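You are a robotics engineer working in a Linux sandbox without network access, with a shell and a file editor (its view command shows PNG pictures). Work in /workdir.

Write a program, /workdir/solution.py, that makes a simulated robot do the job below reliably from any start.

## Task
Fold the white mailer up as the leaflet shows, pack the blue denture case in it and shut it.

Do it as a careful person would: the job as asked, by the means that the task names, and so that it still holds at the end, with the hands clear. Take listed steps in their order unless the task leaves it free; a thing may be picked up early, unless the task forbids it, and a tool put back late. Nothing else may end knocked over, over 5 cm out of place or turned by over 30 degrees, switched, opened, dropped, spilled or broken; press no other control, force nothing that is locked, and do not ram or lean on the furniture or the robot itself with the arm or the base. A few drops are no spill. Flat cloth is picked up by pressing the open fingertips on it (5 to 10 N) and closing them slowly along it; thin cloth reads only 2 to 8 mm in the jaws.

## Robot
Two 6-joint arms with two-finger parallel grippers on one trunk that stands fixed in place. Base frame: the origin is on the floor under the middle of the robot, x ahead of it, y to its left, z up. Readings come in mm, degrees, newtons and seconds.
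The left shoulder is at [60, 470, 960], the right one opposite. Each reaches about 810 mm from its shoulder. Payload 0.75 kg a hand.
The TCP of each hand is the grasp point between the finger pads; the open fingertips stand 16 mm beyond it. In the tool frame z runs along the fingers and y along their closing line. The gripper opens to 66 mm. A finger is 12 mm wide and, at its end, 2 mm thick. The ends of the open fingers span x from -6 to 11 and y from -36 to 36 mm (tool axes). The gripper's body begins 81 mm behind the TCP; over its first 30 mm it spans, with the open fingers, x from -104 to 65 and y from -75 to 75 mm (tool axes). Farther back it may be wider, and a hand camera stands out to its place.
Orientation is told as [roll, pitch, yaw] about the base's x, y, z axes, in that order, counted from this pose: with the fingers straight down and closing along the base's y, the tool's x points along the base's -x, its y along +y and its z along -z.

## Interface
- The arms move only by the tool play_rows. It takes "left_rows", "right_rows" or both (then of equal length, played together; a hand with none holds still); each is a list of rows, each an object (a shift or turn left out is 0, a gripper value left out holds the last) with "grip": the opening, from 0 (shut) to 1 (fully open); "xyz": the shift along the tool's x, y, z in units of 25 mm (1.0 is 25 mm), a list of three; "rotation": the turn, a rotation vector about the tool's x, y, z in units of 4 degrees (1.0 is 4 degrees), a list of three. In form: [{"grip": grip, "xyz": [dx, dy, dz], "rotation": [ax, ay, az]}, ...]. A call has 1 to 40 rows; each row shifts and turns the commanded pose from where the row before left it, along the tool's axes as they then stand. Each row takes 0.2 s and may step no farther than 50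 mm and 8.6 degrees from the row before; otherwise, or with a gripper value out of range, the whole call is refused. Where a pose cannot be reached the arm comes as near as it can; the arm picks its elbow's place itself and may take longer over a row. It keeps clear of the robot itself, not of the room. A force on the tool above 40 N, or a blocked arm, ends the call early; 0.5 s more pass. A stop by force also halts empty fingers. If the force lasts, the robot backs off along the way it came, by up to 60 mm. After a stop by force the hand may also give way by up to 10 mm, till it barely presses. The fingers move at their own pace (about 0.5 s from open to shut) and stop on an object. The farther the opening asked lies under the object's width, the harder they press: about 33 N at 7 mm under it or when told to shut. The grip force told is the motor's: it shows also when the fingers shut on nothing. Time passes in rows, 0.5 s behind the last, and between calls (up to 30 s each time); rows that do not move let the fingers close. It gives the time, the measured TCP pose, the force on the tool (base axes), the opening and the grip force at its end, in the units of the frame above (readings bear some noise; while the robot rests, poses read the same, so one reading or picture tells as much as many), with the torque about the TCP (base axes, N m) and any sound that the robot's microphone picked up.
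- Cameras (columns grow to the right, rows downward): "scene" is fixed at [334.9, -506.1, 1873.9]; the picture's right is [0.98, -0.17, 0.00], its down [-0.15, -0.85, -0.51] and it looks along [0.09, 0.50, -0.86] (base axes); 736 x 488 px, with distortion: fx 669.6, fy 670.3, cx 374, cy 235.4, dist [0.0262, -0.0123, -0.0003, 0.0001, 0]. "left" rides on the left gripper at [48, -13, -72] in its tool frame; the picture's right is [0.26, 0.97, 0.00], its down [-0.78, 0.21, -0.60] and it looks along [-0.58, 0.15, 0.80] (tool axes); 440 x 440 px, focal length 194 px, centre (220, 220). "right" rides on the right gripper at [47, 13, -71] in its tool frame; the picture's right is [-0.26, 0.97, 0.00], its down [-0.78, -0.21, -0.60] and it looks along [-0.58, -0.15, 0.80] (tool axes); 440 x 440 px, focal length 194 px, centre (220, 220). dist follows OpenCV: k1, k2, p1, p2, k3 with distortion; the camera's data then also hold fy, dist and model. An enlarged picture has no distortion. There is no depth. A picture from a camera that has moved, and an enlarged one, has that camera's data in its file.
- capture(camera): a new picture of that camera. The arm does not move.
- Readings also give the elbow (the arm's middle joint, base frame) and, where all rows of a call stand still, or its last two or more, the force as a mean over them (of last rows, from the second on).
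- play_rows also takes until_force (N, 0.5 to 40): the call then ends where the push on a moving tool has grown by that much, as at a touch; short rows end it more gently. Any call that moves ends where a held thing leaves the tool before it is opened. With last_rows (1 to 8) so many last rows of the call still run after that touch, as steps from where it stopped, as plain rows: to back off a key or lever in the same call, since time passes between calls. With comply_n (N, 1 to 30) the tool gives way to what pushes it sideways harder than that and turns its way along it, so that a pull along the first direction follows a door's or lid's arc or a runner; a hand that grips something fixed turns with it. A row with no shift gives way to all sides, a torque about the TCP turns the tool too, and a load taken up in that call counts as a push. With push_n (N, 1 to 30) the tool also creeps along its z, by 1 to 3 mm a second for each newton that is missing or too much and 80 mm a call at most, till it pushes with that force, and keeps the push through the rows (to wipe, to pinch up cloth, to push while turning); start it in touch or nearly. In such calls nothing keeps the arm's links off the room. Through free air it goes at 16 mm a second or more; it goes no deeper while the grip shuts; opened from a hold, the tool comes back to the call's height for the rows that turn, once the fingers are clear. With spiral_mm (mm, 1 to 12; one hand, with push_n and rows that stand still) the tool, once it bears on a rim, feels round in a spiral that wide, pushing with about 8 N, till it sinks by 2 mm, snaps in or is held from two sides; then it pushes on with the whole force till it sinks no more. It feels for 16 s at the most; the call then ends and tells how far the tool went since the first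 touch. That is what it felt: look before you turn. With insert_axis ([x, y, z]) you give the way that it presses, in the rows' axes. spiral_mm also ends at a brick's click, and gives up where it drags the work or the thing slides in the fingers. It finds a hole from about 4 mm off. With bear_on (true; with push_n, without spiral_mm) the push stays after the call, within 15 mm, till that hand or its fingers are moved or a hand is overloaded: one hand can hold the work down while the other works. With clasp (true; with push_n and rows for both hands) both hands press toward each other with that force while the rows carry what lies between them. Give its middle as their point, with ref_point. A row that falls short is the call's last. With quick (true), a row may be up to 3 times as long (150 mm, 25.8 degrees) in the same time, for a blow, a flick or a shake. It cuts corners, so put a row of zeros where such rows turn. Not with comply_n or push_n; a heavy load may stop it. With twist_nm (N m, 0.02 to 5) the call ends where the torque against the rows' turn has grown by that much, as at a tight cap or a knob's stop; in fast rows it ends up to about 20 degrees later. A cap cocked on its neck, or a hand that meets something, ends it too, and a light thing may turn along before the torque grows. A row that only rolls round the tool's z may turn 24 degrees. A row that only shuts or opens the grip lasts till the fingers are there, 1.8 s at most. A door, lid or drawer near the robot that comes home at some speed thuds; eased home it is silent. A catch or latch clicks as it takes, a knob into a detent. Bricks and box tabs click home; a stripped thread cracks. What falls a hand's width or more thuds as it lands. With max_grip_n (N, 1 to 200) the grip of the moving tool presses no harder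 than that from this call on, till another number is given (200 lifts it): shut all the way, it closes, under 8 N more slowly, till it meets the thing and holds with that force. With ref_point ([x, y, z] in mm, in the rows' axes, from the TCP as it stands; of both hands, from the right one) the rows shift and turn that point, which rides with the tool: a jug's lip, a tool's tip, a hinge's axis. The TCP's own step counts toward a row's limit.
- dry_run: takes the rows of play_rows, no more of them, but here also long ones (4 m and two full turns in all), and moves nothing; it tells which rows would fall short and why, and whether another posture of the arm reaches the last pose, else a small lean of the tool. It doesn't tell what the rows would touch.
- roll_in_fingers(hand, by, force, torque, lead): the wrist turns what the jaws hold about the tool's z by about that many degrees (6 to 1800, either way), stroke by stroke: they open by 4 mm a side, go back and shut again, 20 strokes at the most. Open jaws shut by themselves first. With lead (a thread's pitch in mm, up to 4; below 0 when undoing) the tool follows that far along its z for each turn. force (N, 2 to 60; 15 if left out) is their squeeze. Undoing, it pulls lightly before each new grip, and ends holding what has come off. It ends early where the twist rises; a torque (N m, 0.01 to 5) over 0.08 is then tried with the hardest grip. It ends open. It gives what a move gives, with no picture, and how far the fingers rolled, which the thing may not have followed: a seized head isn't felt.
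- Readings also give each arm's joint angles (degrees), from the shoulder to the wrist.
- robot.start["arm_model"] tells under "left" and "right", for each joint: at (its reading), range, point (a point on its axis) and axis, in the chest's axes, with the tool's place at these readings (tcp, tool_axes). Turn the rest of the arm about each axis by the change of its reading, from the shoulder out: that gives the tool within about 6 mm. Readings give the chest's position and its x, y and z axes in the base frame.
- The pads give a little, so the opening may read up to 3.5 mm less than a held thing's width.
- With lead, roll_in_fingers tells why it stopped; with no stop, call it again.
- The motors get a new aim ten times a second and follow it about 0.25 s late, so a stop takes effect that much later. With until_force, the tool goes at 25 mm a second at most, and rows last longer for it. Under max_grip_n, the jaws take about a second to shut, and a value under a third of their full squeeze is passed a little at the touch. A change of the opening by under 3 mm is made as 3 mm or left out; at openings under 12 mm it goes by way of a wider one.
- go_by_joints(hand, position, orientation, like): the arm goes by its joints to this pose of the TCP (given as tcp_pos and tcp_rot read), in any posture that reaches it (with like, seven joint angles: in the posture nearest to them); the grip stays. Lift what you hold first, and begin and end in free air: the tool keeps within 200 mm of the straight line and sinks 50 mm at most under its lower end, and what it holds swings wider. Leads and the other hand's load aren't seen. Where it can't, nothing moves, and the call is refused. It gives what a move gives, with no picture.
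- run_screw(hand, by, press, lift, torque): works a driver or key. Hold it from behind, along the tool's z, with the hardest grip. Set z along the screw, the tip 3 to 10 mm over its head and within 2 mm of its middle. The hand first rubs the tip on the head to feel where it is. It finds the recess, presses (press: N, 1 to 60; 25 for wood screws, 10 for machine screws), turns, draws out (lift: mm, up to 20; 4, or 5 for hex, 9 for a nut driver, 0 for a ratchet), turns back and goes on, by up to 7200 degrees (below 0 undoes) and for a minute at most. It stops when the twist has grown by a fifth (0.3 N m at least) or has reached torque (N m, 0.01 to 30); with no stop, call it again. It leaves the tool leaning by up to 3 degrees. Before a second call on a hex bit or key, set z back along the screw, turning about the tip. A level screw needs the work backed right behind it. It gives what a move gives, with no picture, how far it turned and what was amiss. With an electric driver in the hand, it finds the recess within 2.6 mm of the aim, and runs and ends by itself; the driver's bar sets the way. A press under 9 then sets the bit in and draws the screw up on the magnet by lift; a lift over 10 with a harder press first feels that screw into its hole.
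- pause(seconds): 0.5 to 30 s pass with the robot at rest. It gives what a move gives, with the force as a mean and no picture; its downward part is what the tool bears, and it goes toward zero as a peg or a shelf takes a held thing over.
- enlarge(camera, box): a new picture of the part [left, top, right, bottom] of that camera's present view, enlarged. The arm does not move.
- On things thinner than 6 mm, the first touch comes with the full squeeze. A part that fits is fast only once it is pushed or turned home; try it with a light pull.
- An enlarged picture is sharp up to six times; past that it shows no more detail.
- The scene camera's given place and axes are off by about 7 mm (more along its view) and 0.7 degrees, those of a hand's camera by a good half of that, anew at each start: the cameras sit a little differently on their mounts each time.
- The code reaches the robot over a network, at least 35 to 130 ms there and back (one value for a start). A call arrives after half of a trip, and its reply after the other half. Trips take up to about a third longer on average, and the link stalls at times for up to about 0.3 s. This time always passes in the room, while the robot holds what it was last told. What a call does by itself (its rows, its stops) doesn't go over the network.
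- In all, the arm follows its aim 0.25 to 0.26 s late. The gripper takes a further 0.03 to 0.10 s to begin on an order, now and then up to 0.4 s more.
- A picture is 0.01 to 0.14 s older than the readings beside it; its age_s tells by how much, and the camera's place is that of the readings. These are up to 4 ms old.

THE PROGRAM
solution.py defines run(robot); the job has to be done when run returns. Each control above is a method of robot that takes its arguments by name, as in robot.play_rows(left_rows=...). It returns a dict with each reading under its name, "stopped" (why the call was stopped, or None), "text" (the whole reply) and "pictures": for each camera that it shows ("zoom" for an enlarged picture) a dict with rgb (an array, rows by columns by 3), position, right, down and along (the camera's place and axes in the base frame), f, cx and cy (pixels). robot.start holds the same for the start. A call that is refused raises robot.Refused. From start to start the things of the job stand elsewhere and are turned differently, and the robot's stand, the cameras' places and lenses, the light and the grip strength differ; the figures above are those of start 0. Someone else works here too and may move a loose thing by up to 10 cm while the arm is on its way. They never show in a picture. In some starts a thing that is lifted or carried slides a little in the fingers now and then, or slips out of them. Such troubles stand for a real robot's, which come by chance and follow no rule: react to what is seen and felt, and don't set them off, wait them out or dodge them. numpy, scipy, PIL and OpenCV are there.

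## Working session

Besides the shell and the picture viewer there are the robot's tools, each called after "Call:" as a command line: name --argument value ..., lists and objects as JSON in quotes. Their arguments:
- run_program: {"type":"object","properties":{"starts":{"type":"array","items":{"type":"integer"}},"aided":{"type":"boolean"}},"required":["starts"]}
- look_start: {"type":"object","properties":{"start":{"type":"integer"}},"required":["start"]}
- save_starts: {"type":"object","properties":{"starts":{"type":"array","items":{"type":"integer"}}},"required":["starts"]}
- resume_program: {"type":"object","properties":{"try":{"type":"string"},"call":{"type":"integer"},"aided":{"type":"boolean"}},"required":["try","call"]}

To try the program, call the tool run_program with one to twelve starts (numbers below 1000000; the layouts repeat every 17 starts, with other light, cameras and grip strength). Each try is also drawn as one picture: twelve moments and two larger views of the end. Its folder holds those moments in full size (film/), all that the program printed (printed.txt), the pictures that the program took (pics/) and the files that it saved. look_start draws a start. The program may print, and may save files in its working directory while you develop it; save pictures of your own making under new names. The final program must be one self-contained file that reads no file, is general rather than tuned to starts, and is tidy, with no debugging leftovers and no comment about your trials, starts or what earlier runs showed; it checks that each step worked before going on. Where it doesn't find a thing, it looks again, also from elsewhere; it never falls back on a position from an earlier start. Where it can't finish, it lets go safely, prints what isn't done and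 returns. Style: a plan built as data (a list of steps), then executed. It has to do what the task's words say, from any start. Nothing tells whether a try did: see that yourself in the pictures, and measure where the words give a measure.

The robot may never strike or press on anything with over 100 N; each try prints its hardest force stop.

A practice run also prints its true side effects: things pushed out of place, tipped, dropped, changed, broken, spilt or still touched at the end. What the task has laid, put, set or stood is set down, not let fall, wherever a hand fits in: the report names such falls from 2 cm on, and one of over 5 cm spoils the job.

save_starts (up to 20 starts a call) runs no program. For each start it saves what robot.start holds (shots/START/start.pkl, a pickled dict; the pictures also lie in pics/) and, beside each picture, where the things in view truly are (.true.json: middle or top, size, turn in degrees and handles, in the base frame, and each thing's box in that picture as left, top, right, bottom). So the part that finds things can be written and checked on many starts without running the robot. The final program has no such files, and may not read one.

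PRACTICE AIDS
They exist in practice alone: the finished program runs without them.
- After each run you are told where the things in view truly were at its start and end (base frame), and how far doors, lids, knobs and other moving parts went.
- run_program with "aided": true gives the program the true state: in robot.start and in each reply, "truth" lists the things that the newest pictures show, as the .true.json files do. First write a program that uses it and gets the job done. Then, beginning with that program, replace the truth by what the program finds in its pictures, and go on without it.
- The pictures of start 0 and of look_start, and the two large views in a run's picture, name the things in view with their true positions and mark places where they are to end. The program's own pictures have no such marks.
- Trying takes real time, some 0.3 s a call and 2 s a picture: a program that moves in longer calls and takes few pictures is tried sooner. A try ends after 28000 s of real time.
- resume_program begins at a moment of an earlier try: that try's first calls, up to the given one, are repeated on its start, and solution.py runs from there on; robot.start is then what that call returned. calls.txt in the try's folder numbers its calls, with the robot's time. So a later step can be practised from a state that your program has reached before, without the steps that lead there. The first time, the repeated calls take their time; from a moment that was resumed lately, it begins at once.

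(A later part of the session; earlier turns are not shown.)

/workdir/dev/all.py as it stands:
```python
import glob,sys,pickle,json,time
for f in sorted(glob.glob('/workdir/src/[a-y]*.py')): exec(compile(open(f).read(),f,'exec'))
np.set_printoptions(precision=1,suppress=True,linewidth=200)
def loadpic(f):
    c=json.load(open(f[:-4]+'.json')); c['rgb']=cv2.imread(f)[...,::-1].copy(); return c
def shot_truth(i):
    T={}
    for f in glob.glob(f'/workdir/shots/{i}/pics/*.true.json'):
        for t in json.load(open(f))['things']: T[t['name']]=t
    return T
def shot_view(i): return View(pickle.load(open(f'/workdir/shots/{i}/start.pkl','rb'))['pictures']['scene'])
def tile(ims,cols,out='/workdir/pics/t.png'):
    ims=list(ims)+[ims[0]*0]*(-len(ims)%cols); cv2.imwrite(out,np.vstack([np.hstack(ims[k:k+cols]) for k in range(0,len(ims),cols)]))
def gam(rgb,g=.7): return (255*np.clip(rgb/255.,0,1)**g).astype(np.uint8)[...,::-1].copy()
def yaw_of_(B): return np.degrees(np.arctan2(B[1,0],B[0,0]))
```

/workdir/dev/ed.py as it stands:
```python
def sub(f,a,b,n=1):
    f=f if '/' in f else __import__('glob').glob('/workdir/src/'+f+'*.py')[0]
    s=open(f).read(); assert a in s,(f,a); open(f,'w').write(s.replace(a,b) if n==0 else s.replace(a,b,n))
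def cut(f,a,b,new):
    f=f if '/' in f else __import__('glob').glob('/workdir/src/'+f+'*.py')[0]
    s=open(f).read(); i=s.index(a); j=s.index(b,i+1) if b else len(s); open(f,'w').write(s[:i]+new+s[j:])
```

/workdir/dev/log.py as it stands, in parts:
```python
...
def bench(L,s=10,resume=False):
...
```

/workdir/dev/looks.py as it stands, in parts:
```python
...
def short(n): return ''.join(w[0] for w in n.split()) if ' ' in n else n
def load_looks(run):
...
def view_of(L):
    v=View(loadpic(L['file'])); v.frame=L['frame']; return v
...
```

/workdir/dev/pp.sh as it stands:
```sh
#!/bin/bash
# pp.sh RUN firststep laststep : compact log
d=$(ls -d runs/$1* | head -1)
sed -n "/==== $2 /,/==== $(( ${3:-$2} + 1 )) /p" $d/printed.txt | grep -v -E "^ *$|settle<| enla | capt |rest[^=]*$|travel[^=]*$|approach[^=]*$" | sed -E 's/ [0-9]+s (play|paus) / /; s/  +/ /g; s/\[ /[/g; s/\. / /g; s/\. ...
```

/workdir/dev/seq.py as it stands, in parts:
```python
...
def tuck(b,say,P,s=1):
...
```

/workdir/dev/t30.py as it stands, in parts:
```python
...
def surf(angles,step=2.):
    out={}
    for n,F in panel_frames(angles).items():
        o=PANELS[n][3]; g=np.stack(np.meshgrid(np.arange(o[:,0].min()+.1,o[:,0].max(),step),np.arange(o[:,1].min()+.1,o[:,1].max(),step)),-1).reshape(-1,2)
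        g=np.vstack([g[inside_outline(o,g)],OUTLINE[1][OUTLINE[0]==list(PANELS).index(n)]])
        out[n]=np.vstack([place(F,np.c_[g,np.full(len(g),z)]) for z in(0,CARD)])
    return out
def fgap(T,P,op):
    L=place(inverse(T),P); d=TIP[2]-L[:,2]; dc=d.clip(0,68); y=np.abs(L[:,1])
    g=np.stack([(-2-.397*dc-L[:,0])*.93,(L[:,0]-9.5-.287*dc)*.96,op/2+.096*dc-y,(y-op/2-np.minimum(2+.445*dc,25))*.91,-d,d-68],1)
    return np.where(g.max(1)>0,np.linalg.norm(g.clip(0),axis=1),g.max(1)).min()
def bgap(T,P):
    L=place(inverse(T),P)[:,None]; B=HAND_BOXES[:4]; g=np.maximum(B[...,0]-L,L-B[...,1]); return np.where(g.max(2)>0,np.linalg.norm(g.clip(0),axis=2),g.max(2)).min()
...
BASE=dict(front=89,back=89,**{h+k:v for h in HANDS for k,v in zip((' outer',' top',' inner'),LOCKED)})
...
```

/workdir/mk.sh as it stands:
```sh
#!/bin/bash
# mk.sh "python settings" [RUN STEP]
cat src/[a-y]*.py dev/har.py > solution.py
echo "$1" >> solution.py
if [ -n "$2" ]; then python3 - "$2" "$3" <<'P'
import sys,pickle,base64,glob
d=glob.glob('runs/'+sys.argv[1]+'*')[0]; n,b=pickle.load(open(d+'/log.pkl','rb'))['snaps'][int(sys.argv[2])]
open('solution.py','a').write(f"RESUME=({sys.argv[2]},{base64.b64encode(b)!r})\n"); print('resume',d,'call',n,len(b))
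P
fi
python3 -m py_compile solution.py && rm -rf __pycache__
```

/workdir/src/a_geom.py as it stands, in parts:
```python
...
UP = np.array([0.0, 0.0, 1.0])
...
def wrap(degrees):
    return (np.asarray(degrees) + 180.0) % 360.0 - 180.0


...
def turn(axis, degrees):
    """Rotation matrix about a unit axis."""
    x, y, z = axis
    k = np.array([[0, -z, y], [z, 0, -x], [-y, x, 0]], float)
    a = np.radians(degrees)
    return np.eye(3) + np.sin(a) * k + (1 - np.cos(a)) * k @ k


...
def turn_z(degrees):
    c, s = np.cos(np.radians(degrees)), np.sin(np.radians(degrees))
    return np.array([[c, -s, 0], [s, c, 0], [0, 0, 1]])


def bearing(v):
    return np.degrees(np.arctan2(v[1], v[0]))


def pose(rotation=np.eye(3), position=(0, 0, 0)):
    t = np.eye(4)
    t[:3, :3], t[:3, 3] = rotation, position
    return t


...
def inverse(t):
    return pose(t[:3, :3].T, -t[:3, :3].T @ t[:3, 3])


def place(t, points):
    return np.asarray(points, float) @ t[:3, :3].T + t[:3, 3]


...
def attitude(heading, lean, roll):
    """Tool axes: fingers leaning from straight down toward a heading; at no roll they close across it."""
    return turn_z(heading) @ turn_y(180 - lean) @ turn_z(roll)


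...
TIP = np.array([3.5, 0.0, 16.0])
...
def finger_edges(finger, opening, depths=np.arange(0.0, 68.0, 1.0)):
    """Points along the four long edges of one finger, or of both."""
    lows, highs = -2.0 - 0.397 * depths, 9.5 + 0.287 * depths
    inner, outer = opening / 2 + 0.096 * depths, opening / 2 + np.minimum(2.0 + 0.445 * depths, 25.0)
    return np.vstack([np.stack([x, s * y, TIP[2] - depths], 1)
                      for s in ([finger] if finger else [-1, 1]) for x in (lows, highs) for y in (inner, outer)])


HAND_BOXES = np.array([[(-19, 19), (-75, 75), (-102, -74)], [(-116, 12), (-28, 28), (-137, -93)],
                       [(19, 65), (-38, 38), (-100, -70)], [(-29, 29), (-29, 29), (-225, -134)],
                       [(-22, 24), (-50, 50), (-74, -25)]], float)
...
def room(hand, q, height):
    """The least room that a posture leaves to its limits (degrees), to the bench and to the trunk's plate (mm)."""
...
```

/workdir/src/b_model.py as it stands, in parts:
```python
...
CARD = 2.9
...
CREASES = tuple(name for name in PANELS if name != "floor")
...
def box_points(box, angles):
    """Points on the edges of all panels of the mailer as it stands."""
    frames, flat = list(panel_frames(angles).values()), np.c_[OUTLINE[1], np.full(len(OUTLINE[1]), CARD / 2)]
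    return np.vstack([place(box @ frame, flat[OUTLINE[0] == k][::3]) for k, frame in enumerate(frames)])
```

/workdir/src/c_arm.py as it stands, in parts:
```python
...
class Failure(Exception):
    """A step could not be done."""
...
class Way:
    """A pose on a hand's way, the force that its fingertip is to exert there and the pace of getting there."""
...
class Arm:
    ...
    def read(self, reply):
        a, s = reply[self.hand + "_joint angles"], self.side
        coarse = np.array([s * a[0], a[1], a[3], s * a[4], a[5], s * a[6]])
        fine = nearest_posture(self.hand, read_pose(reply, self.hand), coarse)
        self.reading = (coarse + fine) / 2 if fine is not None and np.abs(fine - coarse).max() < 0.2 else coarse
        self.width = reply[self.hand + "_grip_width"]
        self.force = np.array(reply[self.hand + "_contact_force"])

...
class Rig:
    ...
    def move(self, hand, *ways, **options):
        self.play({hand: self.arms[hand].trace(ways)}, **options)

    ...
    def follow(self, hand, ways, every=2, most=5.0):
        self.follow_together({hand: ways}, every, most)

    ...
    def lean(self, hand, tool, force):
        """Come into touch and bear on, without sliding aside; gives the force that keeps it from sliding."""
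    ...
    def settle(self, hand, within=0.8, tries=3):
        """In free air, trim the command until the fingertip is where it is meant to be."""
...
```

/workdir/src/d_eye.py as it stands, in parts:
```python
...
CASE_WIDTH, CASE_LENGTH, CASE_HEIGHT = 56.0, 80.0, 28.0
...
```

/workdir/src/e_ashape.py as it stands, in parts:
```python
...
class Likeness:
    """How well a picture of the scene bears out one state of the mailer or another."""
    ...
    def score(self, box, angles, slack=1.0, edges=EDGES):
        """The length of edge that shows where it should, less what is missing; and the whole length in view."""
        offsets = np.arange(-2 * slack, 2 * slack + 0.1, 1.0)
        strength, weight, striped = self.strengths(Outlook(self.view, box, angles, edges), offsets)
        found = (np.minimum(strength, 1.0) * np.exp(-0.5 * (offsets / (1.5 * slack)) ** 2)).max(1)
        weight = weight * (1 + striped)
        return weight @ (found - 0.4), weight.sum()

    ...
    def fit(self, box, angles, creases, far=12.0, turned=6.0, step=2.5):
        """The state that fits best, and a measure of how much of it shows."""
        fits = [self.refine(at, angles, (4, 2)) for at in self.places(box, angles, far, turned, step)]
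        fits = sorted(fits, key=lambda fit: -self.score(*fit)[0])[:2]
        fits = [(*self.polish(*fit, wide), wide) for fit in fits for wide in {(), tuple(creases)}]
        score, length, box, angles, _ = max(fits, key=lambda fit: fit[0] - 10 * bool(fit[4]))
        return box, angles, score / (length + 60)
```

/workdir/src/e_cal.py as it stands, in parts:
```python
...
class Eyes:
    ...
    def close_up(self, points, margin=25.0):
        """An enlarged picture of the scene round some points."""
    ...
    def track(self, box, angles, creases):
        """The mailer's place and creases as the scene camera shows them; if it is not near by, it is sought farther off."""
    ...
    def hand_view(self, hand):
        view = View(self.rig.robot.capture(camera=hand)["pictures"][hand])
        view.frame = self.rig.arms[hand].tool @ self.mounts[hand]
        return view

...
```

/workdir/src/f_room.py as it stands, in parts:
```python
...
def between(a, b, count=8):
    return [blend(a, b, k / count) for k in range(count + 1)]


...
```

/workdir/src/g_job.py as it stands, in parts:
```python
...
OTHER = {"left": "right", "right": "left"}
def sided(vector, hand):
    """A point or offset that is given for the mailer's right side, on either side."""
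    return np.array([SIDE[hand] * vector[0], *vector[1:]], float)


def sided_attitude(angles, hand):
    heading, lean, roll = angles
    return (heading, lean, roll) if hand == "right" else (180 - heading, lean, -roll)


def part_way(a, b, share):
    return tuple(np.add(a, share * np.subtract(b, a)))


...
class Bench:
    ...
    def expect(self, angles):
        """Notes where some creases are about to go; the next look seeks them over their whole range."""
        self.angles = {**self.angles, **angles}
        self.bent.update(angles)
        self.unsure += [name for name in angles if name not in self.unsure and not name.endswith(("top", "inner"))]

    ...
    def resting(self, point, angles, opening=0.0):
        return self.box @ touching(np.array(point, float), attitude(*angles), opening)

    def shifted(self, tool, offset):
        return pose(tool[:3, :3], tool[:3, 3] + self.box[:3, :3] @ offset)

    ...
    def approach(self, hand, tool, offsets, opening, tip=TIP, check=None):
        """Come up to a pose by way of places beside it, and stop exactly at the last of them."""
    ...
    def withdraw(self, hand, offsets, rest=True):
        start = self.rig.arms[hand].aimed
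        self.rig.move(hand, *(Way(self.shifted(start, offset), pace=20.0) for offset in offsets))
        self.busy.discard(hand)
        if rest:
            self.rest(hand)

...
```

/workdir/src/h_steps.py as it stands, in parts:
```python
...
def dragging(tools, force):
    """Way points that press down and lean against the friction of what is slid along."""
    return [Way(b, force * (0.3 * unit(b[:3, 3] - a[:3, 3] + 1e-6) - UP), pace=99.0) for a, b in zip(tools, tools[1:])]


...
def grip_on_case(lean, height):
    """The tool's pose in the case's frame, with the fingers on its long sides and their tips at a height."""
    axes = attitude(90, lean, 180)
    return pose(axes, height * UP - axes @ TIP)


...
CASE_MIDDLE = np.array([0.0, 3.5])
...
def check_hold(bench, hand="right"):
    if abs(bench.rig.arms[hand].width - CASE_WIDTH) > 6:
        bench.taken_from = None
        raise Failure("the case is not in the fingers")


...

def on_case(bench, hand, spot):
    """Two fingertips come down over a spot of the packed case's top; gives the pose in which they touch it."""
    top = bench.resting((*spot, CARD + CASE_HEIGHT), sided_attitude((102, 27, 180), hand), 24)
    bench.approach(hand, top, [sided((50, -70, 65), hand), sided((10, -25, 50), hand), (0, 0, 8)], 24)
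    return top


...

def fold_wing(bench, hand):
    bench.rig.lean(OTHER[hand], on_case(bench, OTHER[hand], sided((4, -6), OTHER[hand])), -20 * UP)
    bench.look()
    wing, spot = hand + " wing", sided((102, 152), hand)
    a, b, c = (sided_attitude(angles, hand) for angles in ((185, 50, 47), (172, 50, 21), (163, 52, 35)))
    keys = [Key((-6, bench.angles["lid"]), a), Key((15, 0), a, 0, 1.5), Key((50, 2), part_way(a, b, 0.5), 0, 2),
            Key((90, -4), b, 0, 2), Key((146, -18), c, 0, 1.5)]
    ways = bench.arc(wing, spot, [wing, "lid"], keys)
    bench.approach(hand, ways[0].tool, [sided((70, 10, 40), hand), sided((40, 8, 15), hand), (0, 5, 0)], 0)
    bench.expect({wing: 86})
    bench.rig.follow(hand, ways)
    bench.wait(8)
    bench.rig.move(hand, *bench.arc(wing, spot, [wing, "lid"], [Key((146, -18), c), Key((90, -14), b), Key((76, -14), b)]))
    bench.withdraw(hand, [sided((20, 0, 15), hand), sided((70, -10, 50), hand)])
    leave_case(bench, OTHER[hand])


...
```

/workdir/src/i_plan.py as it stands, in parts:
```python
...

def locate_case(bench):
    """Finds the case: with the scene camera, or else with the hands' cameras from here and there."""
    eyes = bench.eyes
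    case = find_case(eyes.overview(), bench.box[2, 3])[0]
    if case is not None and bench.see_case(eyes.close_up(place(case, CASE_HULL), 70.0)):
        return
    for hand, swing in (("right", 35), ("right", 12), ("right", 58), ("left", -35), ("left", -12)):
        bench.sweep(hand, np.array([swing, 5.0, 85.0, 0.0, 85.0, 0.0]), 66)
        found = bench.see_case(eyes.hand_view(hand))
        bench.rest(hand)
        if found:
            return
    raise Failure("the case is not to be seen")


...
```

View /workdir/pics/t.png

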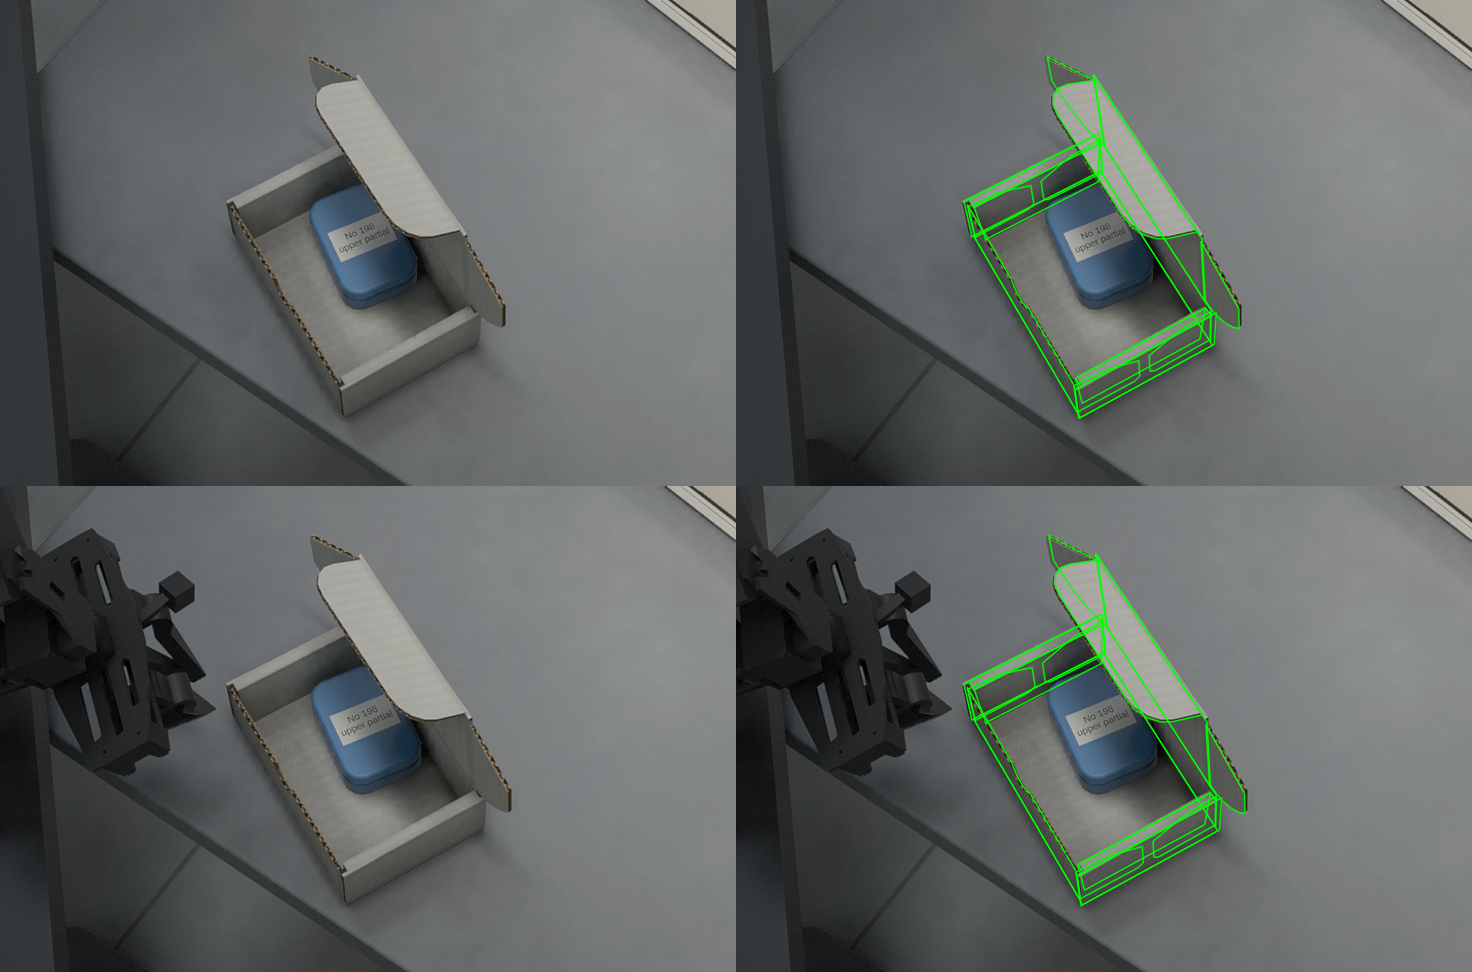

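```bash
cd /workdir && cat src/e_cal.py | sed -n '/^class Eyes/,$p'; cat > dev/t31.py <<'E'
__name__='x'; exec(open('/workdir/dev/t30.py').read())
HAND_BOXES[0,2,1]=-80
def tool(th,al,y,up,zt=18,lean=12,x=0):
    G=pose(attitude(90,lean,180),(0,0,zt)-attitude(90,lean,180)@TIP)
    return pose(turn((1,0,0),al)@turn_z(th),(x,y,CARD+up+26*np.sin(np.radians(al))))@G
S=surf({**BASE,'lid':-9,'tuck':64}); P=np.vstack([v for k,v in S.items() if k!='floor' and 'ear' not in k])
for al,y,rise,op in((7,8,0,56),(7,8,0,63),(8,7,7,63),(9,3,14,63),(9,3,14,0),(14,0,13,0),(20,-3,10,0),(20,-14,16,0),(20,-30,30,0),(20,-70,60,0)):
    T=tool(90,al,y,rise); print(al,y,rise,op,np.array([fgap(T,P,op),bgap(T,S['lid']),bgap(T,S['tuck'])]),place(T,finger_edges(0,op,np.zeros(1)))[:,2].min().round(1))
E
OMP_NUM_THREADS=1 python3 dev/t31.py
```

```text
class Eyes:
    """The cameras, with what has been learnt of their true places."""

    def __init__(self, rig):
        self.rig = rig
        start = rig.robot.start["pictures"]
        self.scene = View(start["scene"])
        self.lenses = {hand: View(start[hand]) for hand in HANDS}
        self.told_mounts = {hand: inverse(arm.tool) @ self.lenses[hand].told for hand, arm in rig.arms.items()}
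        self.mounts = dict(self.told_mounts)
        self.lies, self.sights, self.scene_views = [], [], []

    def overview(self):
        view = View(self.rig.robot.capture(camera="scene")["pictures"]["scene"])
        view.frame = self.scene.frame
        return view

    def close_up(self, points, margin=25.0):
        """An enlarged picture of the scene round some points."""
        scale = self.scene.focal[0] / np.linalg.norm(points.mean(0) - self.scene.frame[:3, 3])
        pixels, size = self.scene.pixels(points), self.scene.size
        low, high = pixels.min(0) - margin * scale, pixels.max(0) + margin * scale
        half = size / 2 * np.clip(((high - low) / size).max(), 1 / 6, 1.0)
        middle = np.clip((low + high) / 2, half, size - half)
        box = [int(v) for v in (*np.ceil(middle - half), *np.floor(middle + half))]
        view = View(self.rig.robot.enlarge(camera="scene", box=box)["pictures"]["zoom"])
        view.frame = self.relaid(view)
        return view

    def track(self, box, angles, creases):
        """The mailer's place and creases as the scene camera shows them; if it is not near by, it is sought farther off."""
        def near(at):
            return Likeness(self.close_up(box_points(at, angles), 45.0)).fit(at, angles, creases)

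        fit = near(box)
        if fit[2] < 0.36:
            wide = Likeness(self.close_up(box_points(box, angles), 140.0))
            fit = max(fit, near(wide.fit(box, angles, creases, 125.0, 45.0, 5.0)[0]), key=lambda f: f[2])
        if fit[2] < 0.25:
            raise Failure("the mailer is not to be seen")
        return fit

    def hand_view(self, hand):
        view = View(self.rig.robot.capture(camera=hand)["pictures"][hand])
        view.frame = self.rig.arms[hand].tool @ self.mounts[hand]
        return view

    def hidden_share(self, hand, q, height):
        """How much of an arm stands between the scene camera and the middle of the bench."""
        below = self.scene.on_plane(self.scene.pixels(np.vstack(arm_points(hand, q))), height)
        return np.clip(1.5 - np.linalg.norm(below[:, :2] - MIDDLE - (60.0, -20.0), axis=1) / 320.0, 0.0, 1.0).mean()

    def viewpoints(self, hand, blank, count, seed):
        """Postures over the work, as unlike as can be, from which the hand's camera sees much of the blank."""
        chance, lens, height = np.random.default_rng(seed), self.lenses[hand], blank[2, 3]
        middle, rim, found = np.r_[(blank[:2, 3] + MIDDLE) / 2, height], place(blank, RIM[::4]), []
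        for _ in range(2500):
            spot = middle + chance.uniform((-80, -100, 95), (60, 80, 135))
            heading = bearing(spot - SHOULDER[hand]) + chance.uniform(-55, 55)
            tool = pose(attitude(heading, chance.uniform(5, 58), chance.uniform(-180, 180)), spot)
            q = easy_posture(hand, tool, 15.0)
            if q is not None and room(hand, q, height + 60) > 14:
                pixels = lens.pixels(rim, tool @ self.mounts[hand])
                found.append(((lens.shows(pixels, 15) & lens.unhidden(pixels)).mean(), q))
        found = np.array([q for _, q in sorted(found, key=lambda f: -f[0])[:max(40, len(found) // 4)]])
        weights, chosen = np.array([2.0, 1.0, 1.0, 0.8, 1.0, 0.5]), [found[0]]
        while len(chosen) < count:
            apart = np.linalg.norm((found[:, None] - np.array(chosen)) * weights, axis=2).min(1)
            chosen.append(found[apart.argmax()])
        return sorted(chosen, key=lambda q: q[5])

    def measure(self, sight):
        """Finds the blank in a hand's picture, starting from where it is expected."""
        view, lie = sight.view, self.lies[sight.lie]
        view.frame = forward(sight.hand, sight.reading + self.rig.arms[sight.hand].offsets) @ self.mounts[sight.hand]
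        view.frame = view.frame @ rough_turn(view, lie)
        x, good, shown = fit_blank(view, lambda p: lie @ nudge_of(p), [20, 20, 20, 6, 6, 6], (12, 8, 5, 4, 3, 2, 2))
        sight.blank = inverse(view.frame) @ lie @ nudge_of(x) if good > max(130, 0.75 * shown) else None

    def adjust(self):
        """Fits joint offsets, camera mounts and the blank's places to all sights; gives the typical miss in mm."""
        sights, first = [s for s in self.sights if s.blank is not None], self.lies
        spread = np.r_[OFFSET_SPREAD, MOUNT_SPREAD, OFFSET_SPREAD, MOUNT_SPREAD, 20.0, [15.0, 15.0, 2.0] * len(first)]

        def unpack(z):
            x = z * spread
            offsets = dict(zip(HANDS, (x[:6], x[12:18])))
            mounts = {hand: self.told_mounts[hand] @ nudge_of(x[k:k + 6]) for hand, k in zip(HANDS, (6, 18))}
            lift = pose(position=x[24] * UP)
            return offsets, mounts, [lift @ slid(lie, p) for lie, p in zip(first, x[25:].reshape(-1, 3))]

        def misses(z):
            offsets, mounts, lies = unpack(z)
            rows = []
            for s in sights:
                seen = lies[s.lie] @ inverse(s.blank) @ inverse(mounts[s.hand])
                step = inverse(forward(s.hand, s.reading + offsets[s.hand])) @ seen
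                rows.append(np.r_[step[:3, 3], rotation_vector(step[:3, :3])])
            return np.array(rows)

        def costs(z):
            scaled = misses(z) / SIGHT_NOISE
            return np.r_[(scaled / (1 + (scaled ** 2).sum(1, keepdims=True) / 25) ** 0.25).ravel(), z]

        z = least_squares(costs, np.zeros(len(spread)), diff_step=1e-4, max_nfev=25).x
        offsets, self.mounts, self.lies = unpack(z)
        for hand, arm in self.rig.arms.items():
            arm.correct(offsets[hand])
        return np.median(np.linalg.norm(misses(z)[:, :3], axis=1))

    def place_scene(self):
        """Corrects the scene camera's place so that the blank, wherever it was seen, comes to lie where it truly lay."""
        def costs(z):
            frame = self.scene.told @ nudge_of(z * SCENE_SPREAD)
            return np.r_[np.ravel([view.pixels(place(lie, MARKS), frame @ inverse(self.scene.told) @ view.told) - pixels
                                   for (view, pixels), lie in zip(self.scene_views, self.lies)]) / 0.4, z]

        self.scene.frame = self.scene.told @ nudge_of(least_squares(costs, np.zeros(6), diff_step=1e-4).x * SCENE_SPREAD)

    def find_blank(self):
        """Finds the flat blank with the scene camera; gives the number of the place where it lies."""
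        height = self.lies[-1][2, 3] if self.lies else BENCH_HEIGHT
        rough = search_blank(self.overview(), height)[0]
        view = self.close_up(place(rough, RIM))
        blank = rough @ level(*fit_blank(view, lambda p: rough @ level(*p), [10, 10, 20, 3], (12, 8, 5, 3, 2))[0])
        x, good, shown = fit_blank(view, lambda p: blank @ nudge_of(p), [5, 5, 5, 1, 1, 1], (3, 2))
        if good < max(200, 0.5 * shown):
            raise Failure("the flat mailer is not to be seen")
        seen = place(blank @ nudge_of(x), MARKS)
        if not self.lies or np.abs(self.scene_views[-1][0].pixels(seen, self.relaid(self.scene_views[-1][0]))
                                   - self.scene_views[-1][1]).max() > 2.5:
            self.lies = self.lies + [level(*blank[:2, 3], self.lies[0][2, 3] if self.lies else blank[2, 3], bearing(blank[:, 0]))]
            self.scene_views.append((view, view.pixels(seen)))
        return len(self.lies) - 1

    def relaid(self, view):
        """The true frame of a picture of the scene camera."""
        return self.scene.frame @ inverse(self.scene.told) @ view.told
7 8 0 56 [ 1.7 -4.7  2.2] 19.1
7 8 0 63 [-1.3 -4.7  2.2] 18.7
8 7 7 63 [ 1.9 -1.2 -1.4] 25.5
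9 3 14 63 [ 2.2  5.4 -3.2] 32.4
9 3 14 0 [30.7  5.4 -3.2] 37.3
14 0 13 0 [23.9 19.7 -0. ] 38.1
20 -3 10 0 [15.4 36.1 11.3] 36.9
20 -14 16 0 [12.1 48.  19.6] 42.9
20 -30 30 0 [11.8 66.3 29.8] 56.9
20 -70 60 0 [ 39.6 114.   71.1] 86.9
```

```bash
cd /workdir && cat > dev/t34.py <<'E'
exec(open('/workdir/dev/looks.py').read().split("if __name__")[0])
A=load_looks(sys.argv[1]); L=A[int(sys.argv[2])]; v=view_of(L); K=Likeness(v); B,a=L['true']
def show(t,f): D=inverse(B)@f[0]; print(t,D[:2,3],round(bearing(D[:,0]),1),{short(k):round(f[1][k]-a[k]) for k in CREASES if abs(f[1][k]-a[k])>2.5},*np.round(f[2:],2))
show('prior',(L['box'],L['angles'])); show('got',L['got'])
f=K.fit(L['got'][0],L['angles'],L['creases']); show('again',f)
f=K.fit(*L['got'][:2],L['creases']); show('again2',f)
f=K.fit(L['got'][0],L['angles'],['lid',*L['creases']]); show('lid',f)
print(K.score(B,a))
E
OMP_NUM_THREADS=1 python3 dev/t34.py 057 5; cat dev/t23.py
```

```text
prior [-8.2 12.6] -2.3 {'lid': -10, 'tuck': 5, 'lw': 67}
got [-0.2 -2.2] -0.3 {'tuck': 5, 'lw': 66} 0.27
again [-0.  -0.7] 0.6 {'lid': -14, 'tuck': 5, 'lw': 53} 0.2
again2 [-0. -1.] 0.7 {'tuck': 4, 'lw': 66} 0.41
lid [-0.1 -0.7] 0.7 {'tuck': 5} 0.45
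(np.float64(271.51808961682326), np.float64(565.6905793028641))
exec(open('/workdir/dev/looks.py').read().split("if __name__")[0])
rng=np.random.default_rng(0)
for run in sys.argv[1:]:
  A=load_looks(run); errs=[]
  for i,L in enumerate(A):
    if i and A[i-1]['n']==L['n']-1 and not L['creases']: continue
    L['creases']=[k for k in L['creases'] if not k.endswith(('top','inner')) and not(k in('back','lid') and L['true'][1]['left outer']>80)]
    if L['creases'] and L['creases'][0].endswith('outer'): L['creases']+=['back']
    v=view_of(L); t=time.time(); K=Likeness(v); B,a=L['true']; s0=K.score(B,a)
    B1=slid(B,rng.normal(0,(4,4,2))); a1={k:x+rng.normal(0,3) for k,x in a.items()}
    for k in L['creases']:
        if a[k]<20 or k.endswith('outer'):
            a1[k]=a[k] if a[k]<20 and rng.random()<.5 else 88.
            if k.endswith('outer') and a1[k]>80: a1[k.replace('outer','top')]=a1[k.replace('outer','inner')]=90.
        else: a1[k]=rng.choice([0.,a[k]+5,a[k]-5])
    b2,a2,q=K.fit(B1,a1,L['creases']); D=inverse(B)@b2; s=K.score(b2,a2); errs.append([*D[:2,3],bearing(D[:,0]),time.time()-t,q])
    bad={short(k):round(a2[k]-a[k]) for k in a if abs(a2[k]-a[k])>(4 if k in L['creases'] or k in('front','back','lid') else 15)}
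    if bad or np.abs(errs[-1][:3]).max()>1.5: print(i,L['where'][5:],[short(k) for k in L['creases']],f'{s0[0]:.0f}/{s0[1]:.0f} -> {s[0]:.0f}/{s[1]:.0f}',D[:2,3],round(bearing(D[:,0]),1),bad)
  e=np.array(errs); print(run,len(e),'mean',e.mean(0).round(2).tolist(),'sd',e.std(0).round(2).tolist(),'minq',e[:,4].min())
```

```bash
cd /workdir && python3 - <<'E'
exec(open('dev/ed.py').read())
cut('e_c','    def track(','    def hand_view(','''    def track(self, box, angles, creases):
        """The mailer's place and creases as the scene camera shows them; if it is not near by, it is sought farther off."""
        def near(at):
            likeness = Likeness(self.close_up(box_points(at, angles), 45.0))
            first = likeness.fit(at, angles, creases)
            if first[2] > 0.4:
                return first
            return max(first, likeness.fit(*first[:2], ["back", "lid", *creases]), key=lambda f: f[2])

        fit = near(box)
        if fit[2] < 0.36:
            wide = Likeness(self.close_up(box_points(box, angles), 140.0))
            fit = max(fit, near(wide.fit(box, angles, creases, 125.0, 45.0, 5.0)[0]), key=lambda f: f[2])
        if fit[2] < 0.25:
            raise Failure("the mailer is not to be seen")
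        return fit

''')
sub('e_a','fit[0] - 10 * bool(fit[4])','fit[0] - 6 * bool(fit[4])')
cut('h_','def on_case(','def fold_wing(','''def on_case(bench, hand):
    """Two fingertips come down over the packed case; gives the pose in which they touch its top."""
    middle = place(inverse(bench.box) @ bench.case, CASE_HEIGHT * UP)
    top = bench.resting(middle + (0, 2, 0), sided_attitude((102, 27, 180), hand), 30)
    bench.approach(hand, top, [sided((50, -75, 65), hand), sided((10, -30, 50), hand), (0, 0, 8)], 30)
    return top


def leave_case(bench, hand):
    bench.withdraw(hand, [(0, 0, 0), (0, 0, 10), sided((10, -30, 40), hand), sided((50, -75, 55), hand)])


def centre_case(bench, spot):
    top = on_case(bench, "left")
    bench.rig.lean("left", top, -8 * UP)
    bench.rig.follow("left", dragging(between(top, bench.shifted(top, (*(CASE_MIDDLE - spot), 0)), 6), 8))
    leave_case(bench, "left")


def turning_grip(bench, angle, spot, rise=0.0, tilt=None):
    """The left hand's pose round the case when that is turned so far from lying across the box.
    The farther it is turned, the more the hand has to tilt away from the lid."""
    tilt = 7 * np.sin(np.radians(angle)) ** 6 if tilt is None else tilt
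    case = pose(turn((1, 0, 0), tilt) @ turn_z(angle), (*spot, CARD + 26 * np.sin(np.radians(tilt)) + rise))
    return bench.box @ case @ grip_on_case(12, 18)


def turn_case(bench):
    """The case goes in across the box, for want of room. Here it is turned to lie along it, clear of the tuck."""
    rig, case = bench.rig, inverse(bench.box) @ bench.case
    spot, angle = case[:2, 3], wrap(2 * bearing(case[:, 0])) / 2
    if abs(spot[0]) > 16 or abs(angle) > 78:
        return centre_case(bench, spot)
    first, last = (max(angle, -33), 90) if angle > -53 else (min(angle, -73), -90)
    bench.approach("left", turning_grip(bench, first, spot - (0, 8), 10, 20), [(-20, -70, 55), (0, -27, 20), (0, 0, 0)], 0)
    over, take = turning_grip(bench, first, spot, 15), turning_grip(bench, first, spot)
    rig.move("left", Way(over, pace=8.0), Way(over, opening=66), Way(over), Way(over))
    rig.settle("left")
    rig.move("left", Way(take, pace=8.0))
    rig.move("left", Way(take, opening=0), *[Way(take)] * 5, max_grip_n=15)
    check_hold(bench, "left")
    rig.follow("left", [Way(turning_grip(bench, first + share * (last - first), part_way(spot, (0, 9), min(1, 2 * share)), 2))
                        for share in np.linspace(0, 1, 13)], 4, 1)
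    down, up = turning_grip(bench, last, (0, 8.5), -0.5), turning_grip(bench, last, (0, 4), 14, 9)
    rig.move("left", Way(down), Way(down))
    rig.move("left", Way(down, opening=63), Way(down), Way(down), max_grip_n=200)
    rig.move("left", Way(turning_grip(bench, last, (0, 7.5), 7, 8), pace=5.0), Way(up, pace=5.0), Way(up), Way(up, opening=0),
             Way(up), Way(turning_grip(bench, last, (0, -3), 10, 20)))
    bench.withdraw("left", [(0, -27, 20), (-20, -70, 55)])


''')
sub('h_','''    bench.rig.lean(OTHER[hand], on_case(bench, OTHER[hand], sided((4, -6), OTHER[hand])), -20 * UP)
''','''    locate_case(bench)
    bench.rig.lean(OTHER[hand], on_case(bench, OTHER[hand]), -20 * UP)
''')
sub('h_','bench.expect({wing: 86})','bench.expect({wing: 86, "lid": -7})')
E
./mk.sh "USE_TRUTH=False" 056 16
```

```text
resume runs/056_start0 call 534 276668
```

Call:
resume_program --try "056_start0" --call 534 --aided true

```text
start 0: the program ran to its end; ended at 1144 s after 144 calls; force stops 0; side effects: none; picture: runs/058_start0/film.png
truly, at the start (base frame, mm): white mailer middle [382.0, 44.0, 741.0], turned -44.0 degrees; blue denture case middle [635.0, -128.0, 754.0], turned -31.0 degrees; white mailer inside top [384.0, 47.0, 743.0], turned -44.0 degrees; white mailer left outer wall middle [306.0, 117.0, 741.0], turned to -0.0 degrees (shut 90.0, open 0.0); white mailer left front ear middle [259.0, 57.0, 741.0], turned to -0.0 degrees (shut 90.0, open 0.0); white mailer left wall top middle [285.0, 138.0, 741.0], turned to -0.0 degrees (shut 90.0, open 0.0); white mailer left inner wall middle [264.0, 158.0, 741.0], turned to -0.0 degrees (shut 90.0, open 0.0); white mailer left back ear middle [365.0, 166.0, 741.0], turned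 to 0.0 degrees (shut 90.0, open 0.0); white mailer front wall middle [327.0, -12.0, 741.0], turned to 0.0 degrees (shut 90.0, open 0.0); white mailer back wall middle [436.0, 100.0, 741.0], turned to -0.0 degrees (shut 90.0, open 0.0); white mailer left lid wing middle [428.0, 215.0, 741.0], turned to 0.0 degrees (shut 90.0, open 0.0); white mailer right front ear middle [398.0, -79.0, 741.0], turned to -0.0 degrees (shut 90.0, open 0.0); white mailer right outer wall middle [457.0, -30.0, 741.0], turned to -0.0 degrees (shut 90.0, open 0.0); white mailer lid middle [489.0, 154.0, 741.0], turned to -0.0 degrees (shut 90.0, open 0.0); white mailer right back ear middle [505.0, 31.0, 741.0], turned to 0.0 degrees (shut 90.0, open 0.0); white mailer right wall top middle [478.0, -50.0, 741.0], turned to -0.0 degrees (shut 90.0, open 0.0)
truly, at the end (base frame, mm): white mailer middle [402.0, 45.0, 741.0], turned -70.0 degrees; blue denture case middle [399.0, 53.0, 757.0], turned 12.0 degrees; white mailer inside top [406.0, 46.0, 743.0], turned -70.0 degrees; white mailer left wall top middle [376.0, 116.0, 794.0], turned to 94.2 degrees (shut 90.0, open 0.0); white mailer left outer wall middle [375.0, 119.0, 768.0], turned to 89.5 degrees (shut 90.0, open 0.0); white mailer left lid wing middle [380.0, 108.0, 773.0], turned to 91.1 degrees (shut 90.0, open 0.0); white mailer left inner wall middle [378.0, 112.0, 768.0], turned to 85.1 degrees (shut 90.0, open 0.0); white mailer left front ear middle [349.0, 105.0, 767.0], turned to 89.4 degrees (shut 90.0, open 0.0); white mailer lid middle [403.0, 45.0, 792.0], turned to 91.3 degrees (shut 90.0, open 0.0); leaflet middle [673.0, 336.0, 873.0], turned -55.0 degrees; white mailer back wall middle [450.0, 63.0, 768.0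], turned to 91.2 degrees (shut 90.0, open 0.0); white mailer tuck flap middle [357.0, 28.0, 767.0], turned to 88.2 degrees (shut 90.0, open 0.0); white mailer front wall middle [354.0, 27.0, 768.0], turned to 89.3 degrees (shut 90.0, open 0.0)
truly, parts that move: white mailer left outer wall turns from 90 (shut) to 0 (open) degrees: -0 at the start, -0 to 89.5 on the way, 89.5 at the end; white mailer left front ear turns from 90 (shut) to 0 (open) degrees: -0 at the start, -0 to 89.4 on the way, 89.4 at the end; white mailer left wall top turns from 90 (shut) to 0 (open) degrees: -0 at the start, -0 to 94.7 on the way, 94.2 at the end; white mailer left inner wall turns from 90 (shut) to 0 (open) degrees: -0 at the start, -0 to 85.1 on the way, 85.1 at the end; white mailer left back ear turns from 90 (shut) to 0 (open) degrees: 0 at the start, 0 to 89.4 on the way, 89.4 at the end; white mailer front wall turns from 90 (shut) to 0 (open) degrees: 0 at the start, 0 to 89.5 on the way, 89.3 at the end; white mailer back wall turns from 90 (shut) to 0 (open) degrees: -0 at the start, -0 to 91.4 on the way, 91.2 at the end; white mailer left lid wing turns from 90 (shut) to 0 (open) degrees: 0 at the start, 0 to 153.3 on the way, 91.1 at the end
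                                                                                                                                                                                                                                                                                                                                                                                                                                                                                                                                                                                                                                                                                                                                                                                                                                                                                                                                                                                                                                                                                                                                                                                                                                                                                                                                                                                                                                                                                                                                                                                                                                                                                                                                                                                                                                                                                                                                                                                                                                                                                                                                                                                                                                                                                                                                                                                                                                                                                                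                                           
16@534 17@565 18@604 19@641 | calls 678 t 1144 cpu 11 |
```

```bash
cd /workdir && dev/pp.sh 058 16 19 | cut -c1-170 | head -110
```

```text
==== 16 turn the case along the box at call 534
 track err [0.7 -0.5] 0.6 {} q0.46 0.5
[538] locate_case<is_packed 
 track err [0.6 -0.4] 0.6 {} q0.45 0.5
[547] turn_case l:e[0 -0.6 1.7] F[-1 -2 0] w66 
[551] turn_case l:e[0.3 -0.1 0.7] F[0 -1 1] w66 
[552] turn_case l:e[0 -0.2 -0.4] F[1 0 4] w55 C=(399,59,757,-77,0)
[553] follow<turn_case l:e[-1 -1.1 -1.6] F[-5 -2 0] w55 C=(400,57,758,-55,0)
[554] follow<turn_case l:e[0.4 -1.7 -1 ] F[-5 -3 1] w55 C=(401,53,759,-26,2)
[555] follow<turn_case l:e[-0.1 0.2 -0.2] F[-6 -3 0] w55 M=(403,49,741,-72,0) C=(402,54,762,3,7)
[556] follow<turn_case l:e[0.5 0.3 -0.9] F[-6 -2 2] w55 M=(406,46,742,-69,0) C=(403,53,762,11,7)
[557] follow<turn_case l:e[0.5 0.3 -1 ] F[-4 -2 0] w55 M=(406,45,742,-69,0) C=(403,53,761,11,7)
[558] turn_case l:e[0.8 0.6 -0.2] F[-0 1 4] w55 M=(407,45,741,-69,0) C=(403,53,760,11,7)
[559] turn_case l:e[0.2 -0 -0.9] F[2 2 4] w63 front=89 lid=-10 M=(404,43,741,-69,0) C=(402,52,757,11,0)
[560] turn_case l:e[1.7 -3.7 -1.3] F[7 1 -2] lid=-8 M=(403,43,741,-69,0)
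[561] withdraw<turn_case l:e[1.8 -2 -1.3] F[6 2 -1] 
 track err [-0.1 -0.6] 0.3 {} q0.44 0.5
==== 17 fold the left wing at call 565
 track err [-0 -0.6] 0.3 {} q0.42 0.5
[574] lean<fold_wing r:e[0.8 -0.1 0.1] F[1 1 12] w30 lt=94 li=85 rt=94 ri=85
[575] lean<fold_wing r:e[1.3 -1.7 0.4] F[-2 3 15] w30 C=(400,51,757,11,0)
[576] lean<fold_wing r:e[1.7 -3.8 0 ] F[-2 4 24] w30 C=(398,50,757,11,0)
[577] lean<fold_wing r:e[2.1 -3.6 -0 ] F[2 -3 23] w30 
[578] lean<fold_wing r:e[2.2 -3.6 -0 ] F[3 -3 22] w30 
 track err [0.2 -0.9] 0.3 {} q0.39 1.7
[585] follow<fold_wing l:e[1.7 -1.5 -1.5] F[2 3 -2] r:e[1.7 -3.8 -0.1] F[3 -3 24] w30 
[586] follow<fold_wing l:e[-0.1 -2.3 -1.2] F[3 4 -3] r:e[1.7 -3.8 -0.1] F[2 -3 24] w30 back=90 lw=10 lid=-3
[587] follow<fold_wing l:e[-0.8 -0 -0.3] F[1 4 -3] r:e[1.7 -3.8 -0.1] F[3 -2 24] w30 back=91 lw=17 lid=-1
[588] follow<fold_wing l:e[-0.5 0.5 0.8] F[1 4 1] r:e[1.7 -3.8 -0.1] F[2 -3 23] w30 lw=32 lid=0
[589] follow<fold_wing l:e[1.6 -0.5 0.8] F[0 4 -0] r:e[1.7 -3.8 -0.1] F[1 -2 24] w30 lw=50
[590] follow<fold_wing l:e[-1.1 1.9 -0.6] F[0 3 -0] r:e[1.7 -3.8 -0.1] F[3 -3 23] w30 lw=56
[591] follow<fold_wing l:e[-1.8 0 -1.1] F[-3 2 0] r:e[1.7 -3.8 -0.1] F[3 -3 24] w30 lw=72 lid=-1
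[592] follow<fold_wing l:e[0.1 -0.9 0.4] F[-4 -0 3] r:e[1.7 -3.8 -0.1] F[3 -2 24] w30 lw=92 lid=-5
[593] follow<fold_wing l:e[0 0.8 1.1] F[-3 -1 2] r:e[1.9 -3.9 -0.2] F[2 -3 24] w30 back=90 lw=106 lid=-7
[594] follow<fold_wing l:e[-1.9 1.2 -1.1] F[-5 -1 2] r:e[1.7 -3.7 0.1] F[2 -2 23] w30 lw=120 lid=-9
[595] follow<fold_wing l:e[0.9 0.3 0.8] F[-4 -2 2] r:e[1.6 -3.6 0.1] F[3 -3 24] w30 back=89 lw=137 lid=-11
[596] follow<fold_wing l:e[-1.5 0.8 -0.1] F[-3 -2 3] r:e[1.6 -3.6 0.1] F[2 -2 24] w30 lw=152 lid=-12
[597] follow<fold_wing l:e[0.1 0.4 0.4] F[-4 -1 1] r:e[1.6 -3.6 0.1] F[2 -1 24] w30 
[598] wait<fold_wing lw=153
[599] fold_wing l:e[0.8 0.3 -0.8] F[3 1 -2] r:e[1.8 -3.6 -0.4] F[2 -2 24] w30 lw=91 lid=-8 C=(399,50,757,11,0)
[600] withdraw<fold_wing l:e[1.6 1 -0.5] F[3 1 -2] r:e[1.8 -3.6 -0.4] F[3 -2 25] w30 
[602] withdraw<leave_case r:e[1.4 0 -0.7] F[-3 3 -2] w30 C=(401,51,757,12,0)
 track err [0 -0.2] 0.0 {'lid': 0, 'lw': -3} q0.44 1.3
==== 18 fold the right wing at call 604
 track err [0 -0.5] 0.1 {} q0.45 0.5
[613] lean<fold_wing l:e[-0.8 -0.5 -0.1] F[-0 3 9] w30 
[614] lean<fold_wing l:e[-1.3 -0.1 -0.3] F[4 5 17] w30 
[615] lean<fold_wing l:e[-1.8 -0.3 -0.2] F[2 7 26] w29 C=(400,51,757,12,0)
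 track err [0.2 -0.8] 0.3 {} q0.41 0.5
[622] follow<fold_wing l:e[-1.8 -0.4 -0.2] F[3 5 24] w29 r:e[1.6 -2.9 -8.6] F[2 -7 1] 
[623] follow<fold_wing l:e[-2 -0.5 -0.3] F[3 6 24] w29 r:e[2.7 -1.8 -5.2] F[-0 12 -4] front=90 back=90 lid=-4 rw=7
[624] follow<fold_wing l:e[-2 -0.6 -0.3] F[4 6 25] w29 r:e[0.4 -1.3 0.2] F[0 11 -2] back=91 lid=0 rw=17
[625] follow<fold_wing l:e[-2 -0.6 -0.3] F[3 6 25] w29 r:e[-3.2 -5.2 -0.6] F[0 8 -0] lid=1 rw=38
[626] follow<fold_wing l:e[-2 -0.6 -0.3] F[2 6 25] w29 r:e[-2.8 -7.7 -4.3] F[1 9 -1] lid=6 rw=52
[627] follow<fold_wing l:e[-2 -0.6 -0.3] F[3 6 24] w29 r:e[1.9 -4.2 -5.9] F[1 8 1] rw=53
[628] follow<fold_wing l:e[-2.1 -0.7 -0.3] F[3 6 25] w29 r:e[1.4 -5.7 -7 ] F[1 8 0] lid=5 rw=70
[629] follow<fold_wing l:e[-2.1 -0.8 -0.4] F[3 6 25] w29 r:e[-1 -7.6 -8.1] F[1 6 -2] lid=1 rw=91
[630] follow<fold_wing l:e[-2.1 -0.8 -0.4] F[4 6 24] w29 r:e[4.6 -5.3 -7.8] F[1 5 -2] lid=0 rw=97
[631] follow<fold_wing l:e[-2.1 -0.8 -0.4] F[4 6 24] w29 r:e[3.1 -8.5 -11.3] F[4 -5 1] back=90 lid=-2 rw=115
[632] follow<fold_wing l:e[-2.1 -0.8 -0.4] F[4 6 24] w29 r:e[6.3 -7.7 -12.1] F[4 -6 3] back=89 lid=-4 rw=127
[633] follow<fold_wing l:e[-2.1 -0.8 -0.4] F[4 7 24] w29 r:e[2.7 -9.8 -13.2] F[3 -7 2] lid=-6 rw=148
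[634] follow<fold_wing l:e[-2.1 -0.8 -0.4] F[3 6 24] w29 r:e[2.1 -8.6 -12.2] F[3 -8 1] rw=150 C=(399,51,757,12,0)
[635] wait<fold_wing rw=152
[636] fold_wing l:e[-2.3 -1 -0.4] F[3 5 24] w29 r:e[1.1 -6 -6.5] F[-0 -1 0] lid=-2 rw=90
[637] withdraw<fold_wing l:e[-2.3 -1 -0.4] F[3 6 25] w29 r:e[1.8 -5.4 -6.2] F[-1 6 -2] 
[639] withdraw<leave_case l:e[-1.2 0.4 -1.3] F[4 -0 -2] w30 
 track err [-0.3 -0.6] 0.0 {'lid': 0, 'rw': -1} q0.44 1.3
==== 19 shut the lid at call 641
 track err [-0.2 -0.6] -0.1 {} q0.44 0.5
[646] lean<hold_side r:e[0.8 1.2 -1.4] F[0 -1 8] w30 
[647] lean<hold_side r:e[0.6 0.8 -1.5] F[1 2 14] w30 
[648] lean<hold_side r:e[0.2 0.6 -1.2] F[2 0 19] w30 M=(403,43,742,-69,0)
 track err [-0.3 -0.9] -0.1 {} q0.43 0.5
[650] travel<approach r:e[0.3 0.6 -1.1] F[2 0 18] w29 rfe=90 M=(402,43,742,-69,0)
[655] follow<shut_lid l:e[-0.2 2.4 3.1] F[4 3 0] w36 r:e[0.3 0.4 -1.2] F[3 -1 18] w30 
[656] follow<shut_lid l:e[-0.4 0.8 -1.6] F[4 3 1] w36 r:e[0.3 0.5 -1.4] F[2 0 19] w30 back=90 lid=1 tuck=76 M=(402,43,741,-69,0)
[657] follow<shut_lid l:e[-0.6 1.7 -0 ] F[5 3 0] w36 r:e[0.3 0.5 -1.4] F[3 1 19] w30 lid=4 tuck=86
[658] follow<shut_lid l:e[-0.4 0.9 1.5] F[4 2 2] w36 r:e[0.3 0.5 -1.4] F[2 0 19] w30 lid=7 tuck=96
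[659] follow<shut_lid l:e[0.5 -0.6 0.4] F[-2 -2 4] w36 r:e[-0.2 0.2 -1.4] F[2 1 19] w30 back=91 lid=11 tuck=110
[660] follow<shut_lid l:e[0.4 5.6 2 ] F[0 1 6] w36 r:e[-0.2 0.2 -1.4] F[2 1 19] w30 lid=12 tuck=118
[661] follow<shut_lid l:e[0 9.2 3.2] F[4 4 2] w37 r:e[-0.2 0.2 -1.4] F[2 1 18] w30 lid=23 tuck=125
[662] follow<shut_lid l:e[-0.2 -0 1.6] F[0 -0 5] w37 r:e[-0.2 0.2 -1.4] F[1 1 19] w30 lid=47 tuck=120
[663] follow<shut_lid l:e[-0.7 -2 -0.9] F[0 -0 3] w37 r:e[-0.2 0.2 -1.4] F[2 1 20] w30 lid=63 tuck=115
[664] follow<shut_lid l:e[-0.5 -1.6 -1.1] F[-4 -3 5] w37 r:e[-0.3 0.2 -1.5] F[2 1 20] w30 lid=70 tuck=110
[665] follow<shut_lid l:e[0.1 -0.7 -1 ] F[-6 -4 4] w37 r:e[-0.3 0.2 -1.5] F[1 2 19] w30 lid=76 tuck=104
[666] follow<shut_lid l:e[0 -0.5 -1.1] F[-5 -2 4] w37 r:e[-0.3 0.2 -1.5] F[2 2 18] w30 tuck=103 M=(403,43,741,-70,0)
[667] follow<shut_lid l:e[-0.5 2.4 -0.2] F[1 2 -0] w46 r:e[-0.4 0.1 -1.3] F[2 2 20] w30 lid=75 tuck=100 M=(403,43,742,-70,0)
[668] follow<shut_lid l:e[-0.8 0.9 0.5] F[1 1 -1] w66 r:e[-0.5 0.3 -1.1] F[2 2 19] w30 lid=76 M=(402,43,742,-69,0)
[669] follow<shut_lid l:e[-0.9 0.3 -0.8] F[2 1 4] w66 r:e[-0.5 0.3 -1.1] F[1 1 19] w30 front=89 lid=85 tuck=94 M=(402,43,741,-69,0)
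[670] follow<shut_lid l:e[-0.8 0.1 -1.2] F[2 0 4] w66 r:e[-0.6 0.3 -1.1] F[2 2 18] w30 lid=90 tuck=90
[671] follow<shut_lid l:e[-0.7 0.1 -1.7] F[0 -0 4] w66 r:e[-0.6 0.3 -1.1] F[2 1 18] w30 tuck=89
[672] shut_lid l:e[-2 -0.2 -3.2] F[1 1 10] w66 r:e[-0.6 0.3 -1.1] F[2 2 18] w30 lid=91 tuck=88
[673] shut_lid l:e[-2.1 -0.3 -3 ] F[8 4 15] w66 r:e[-0.7 0.3 -1.1] F[2 2 19] w30 
[674] withdraw<shut_lid l:e[-0.6 0.3 -1.7] F[0 1 -2] w66 r:e[-0.7 0.3 -1.1] F[3 2 18] w30 M=(402,43,742,-69,0)
[676] withdraw<shut_lid r:e[-1.3 1.7 0.8] F[-1 5 -0] w30 M=(402,45,741,-70,0) C=(399,53,757,12,0)
 track err [0.3 0.2] 0.5 {'lid': 2, 'tuck': 8, 'lw': -46, 'rw': 19} q0.41 1.6
16@534 17@565 18@604 19@641 | calls 678 t 1144 cpu 11 |
```

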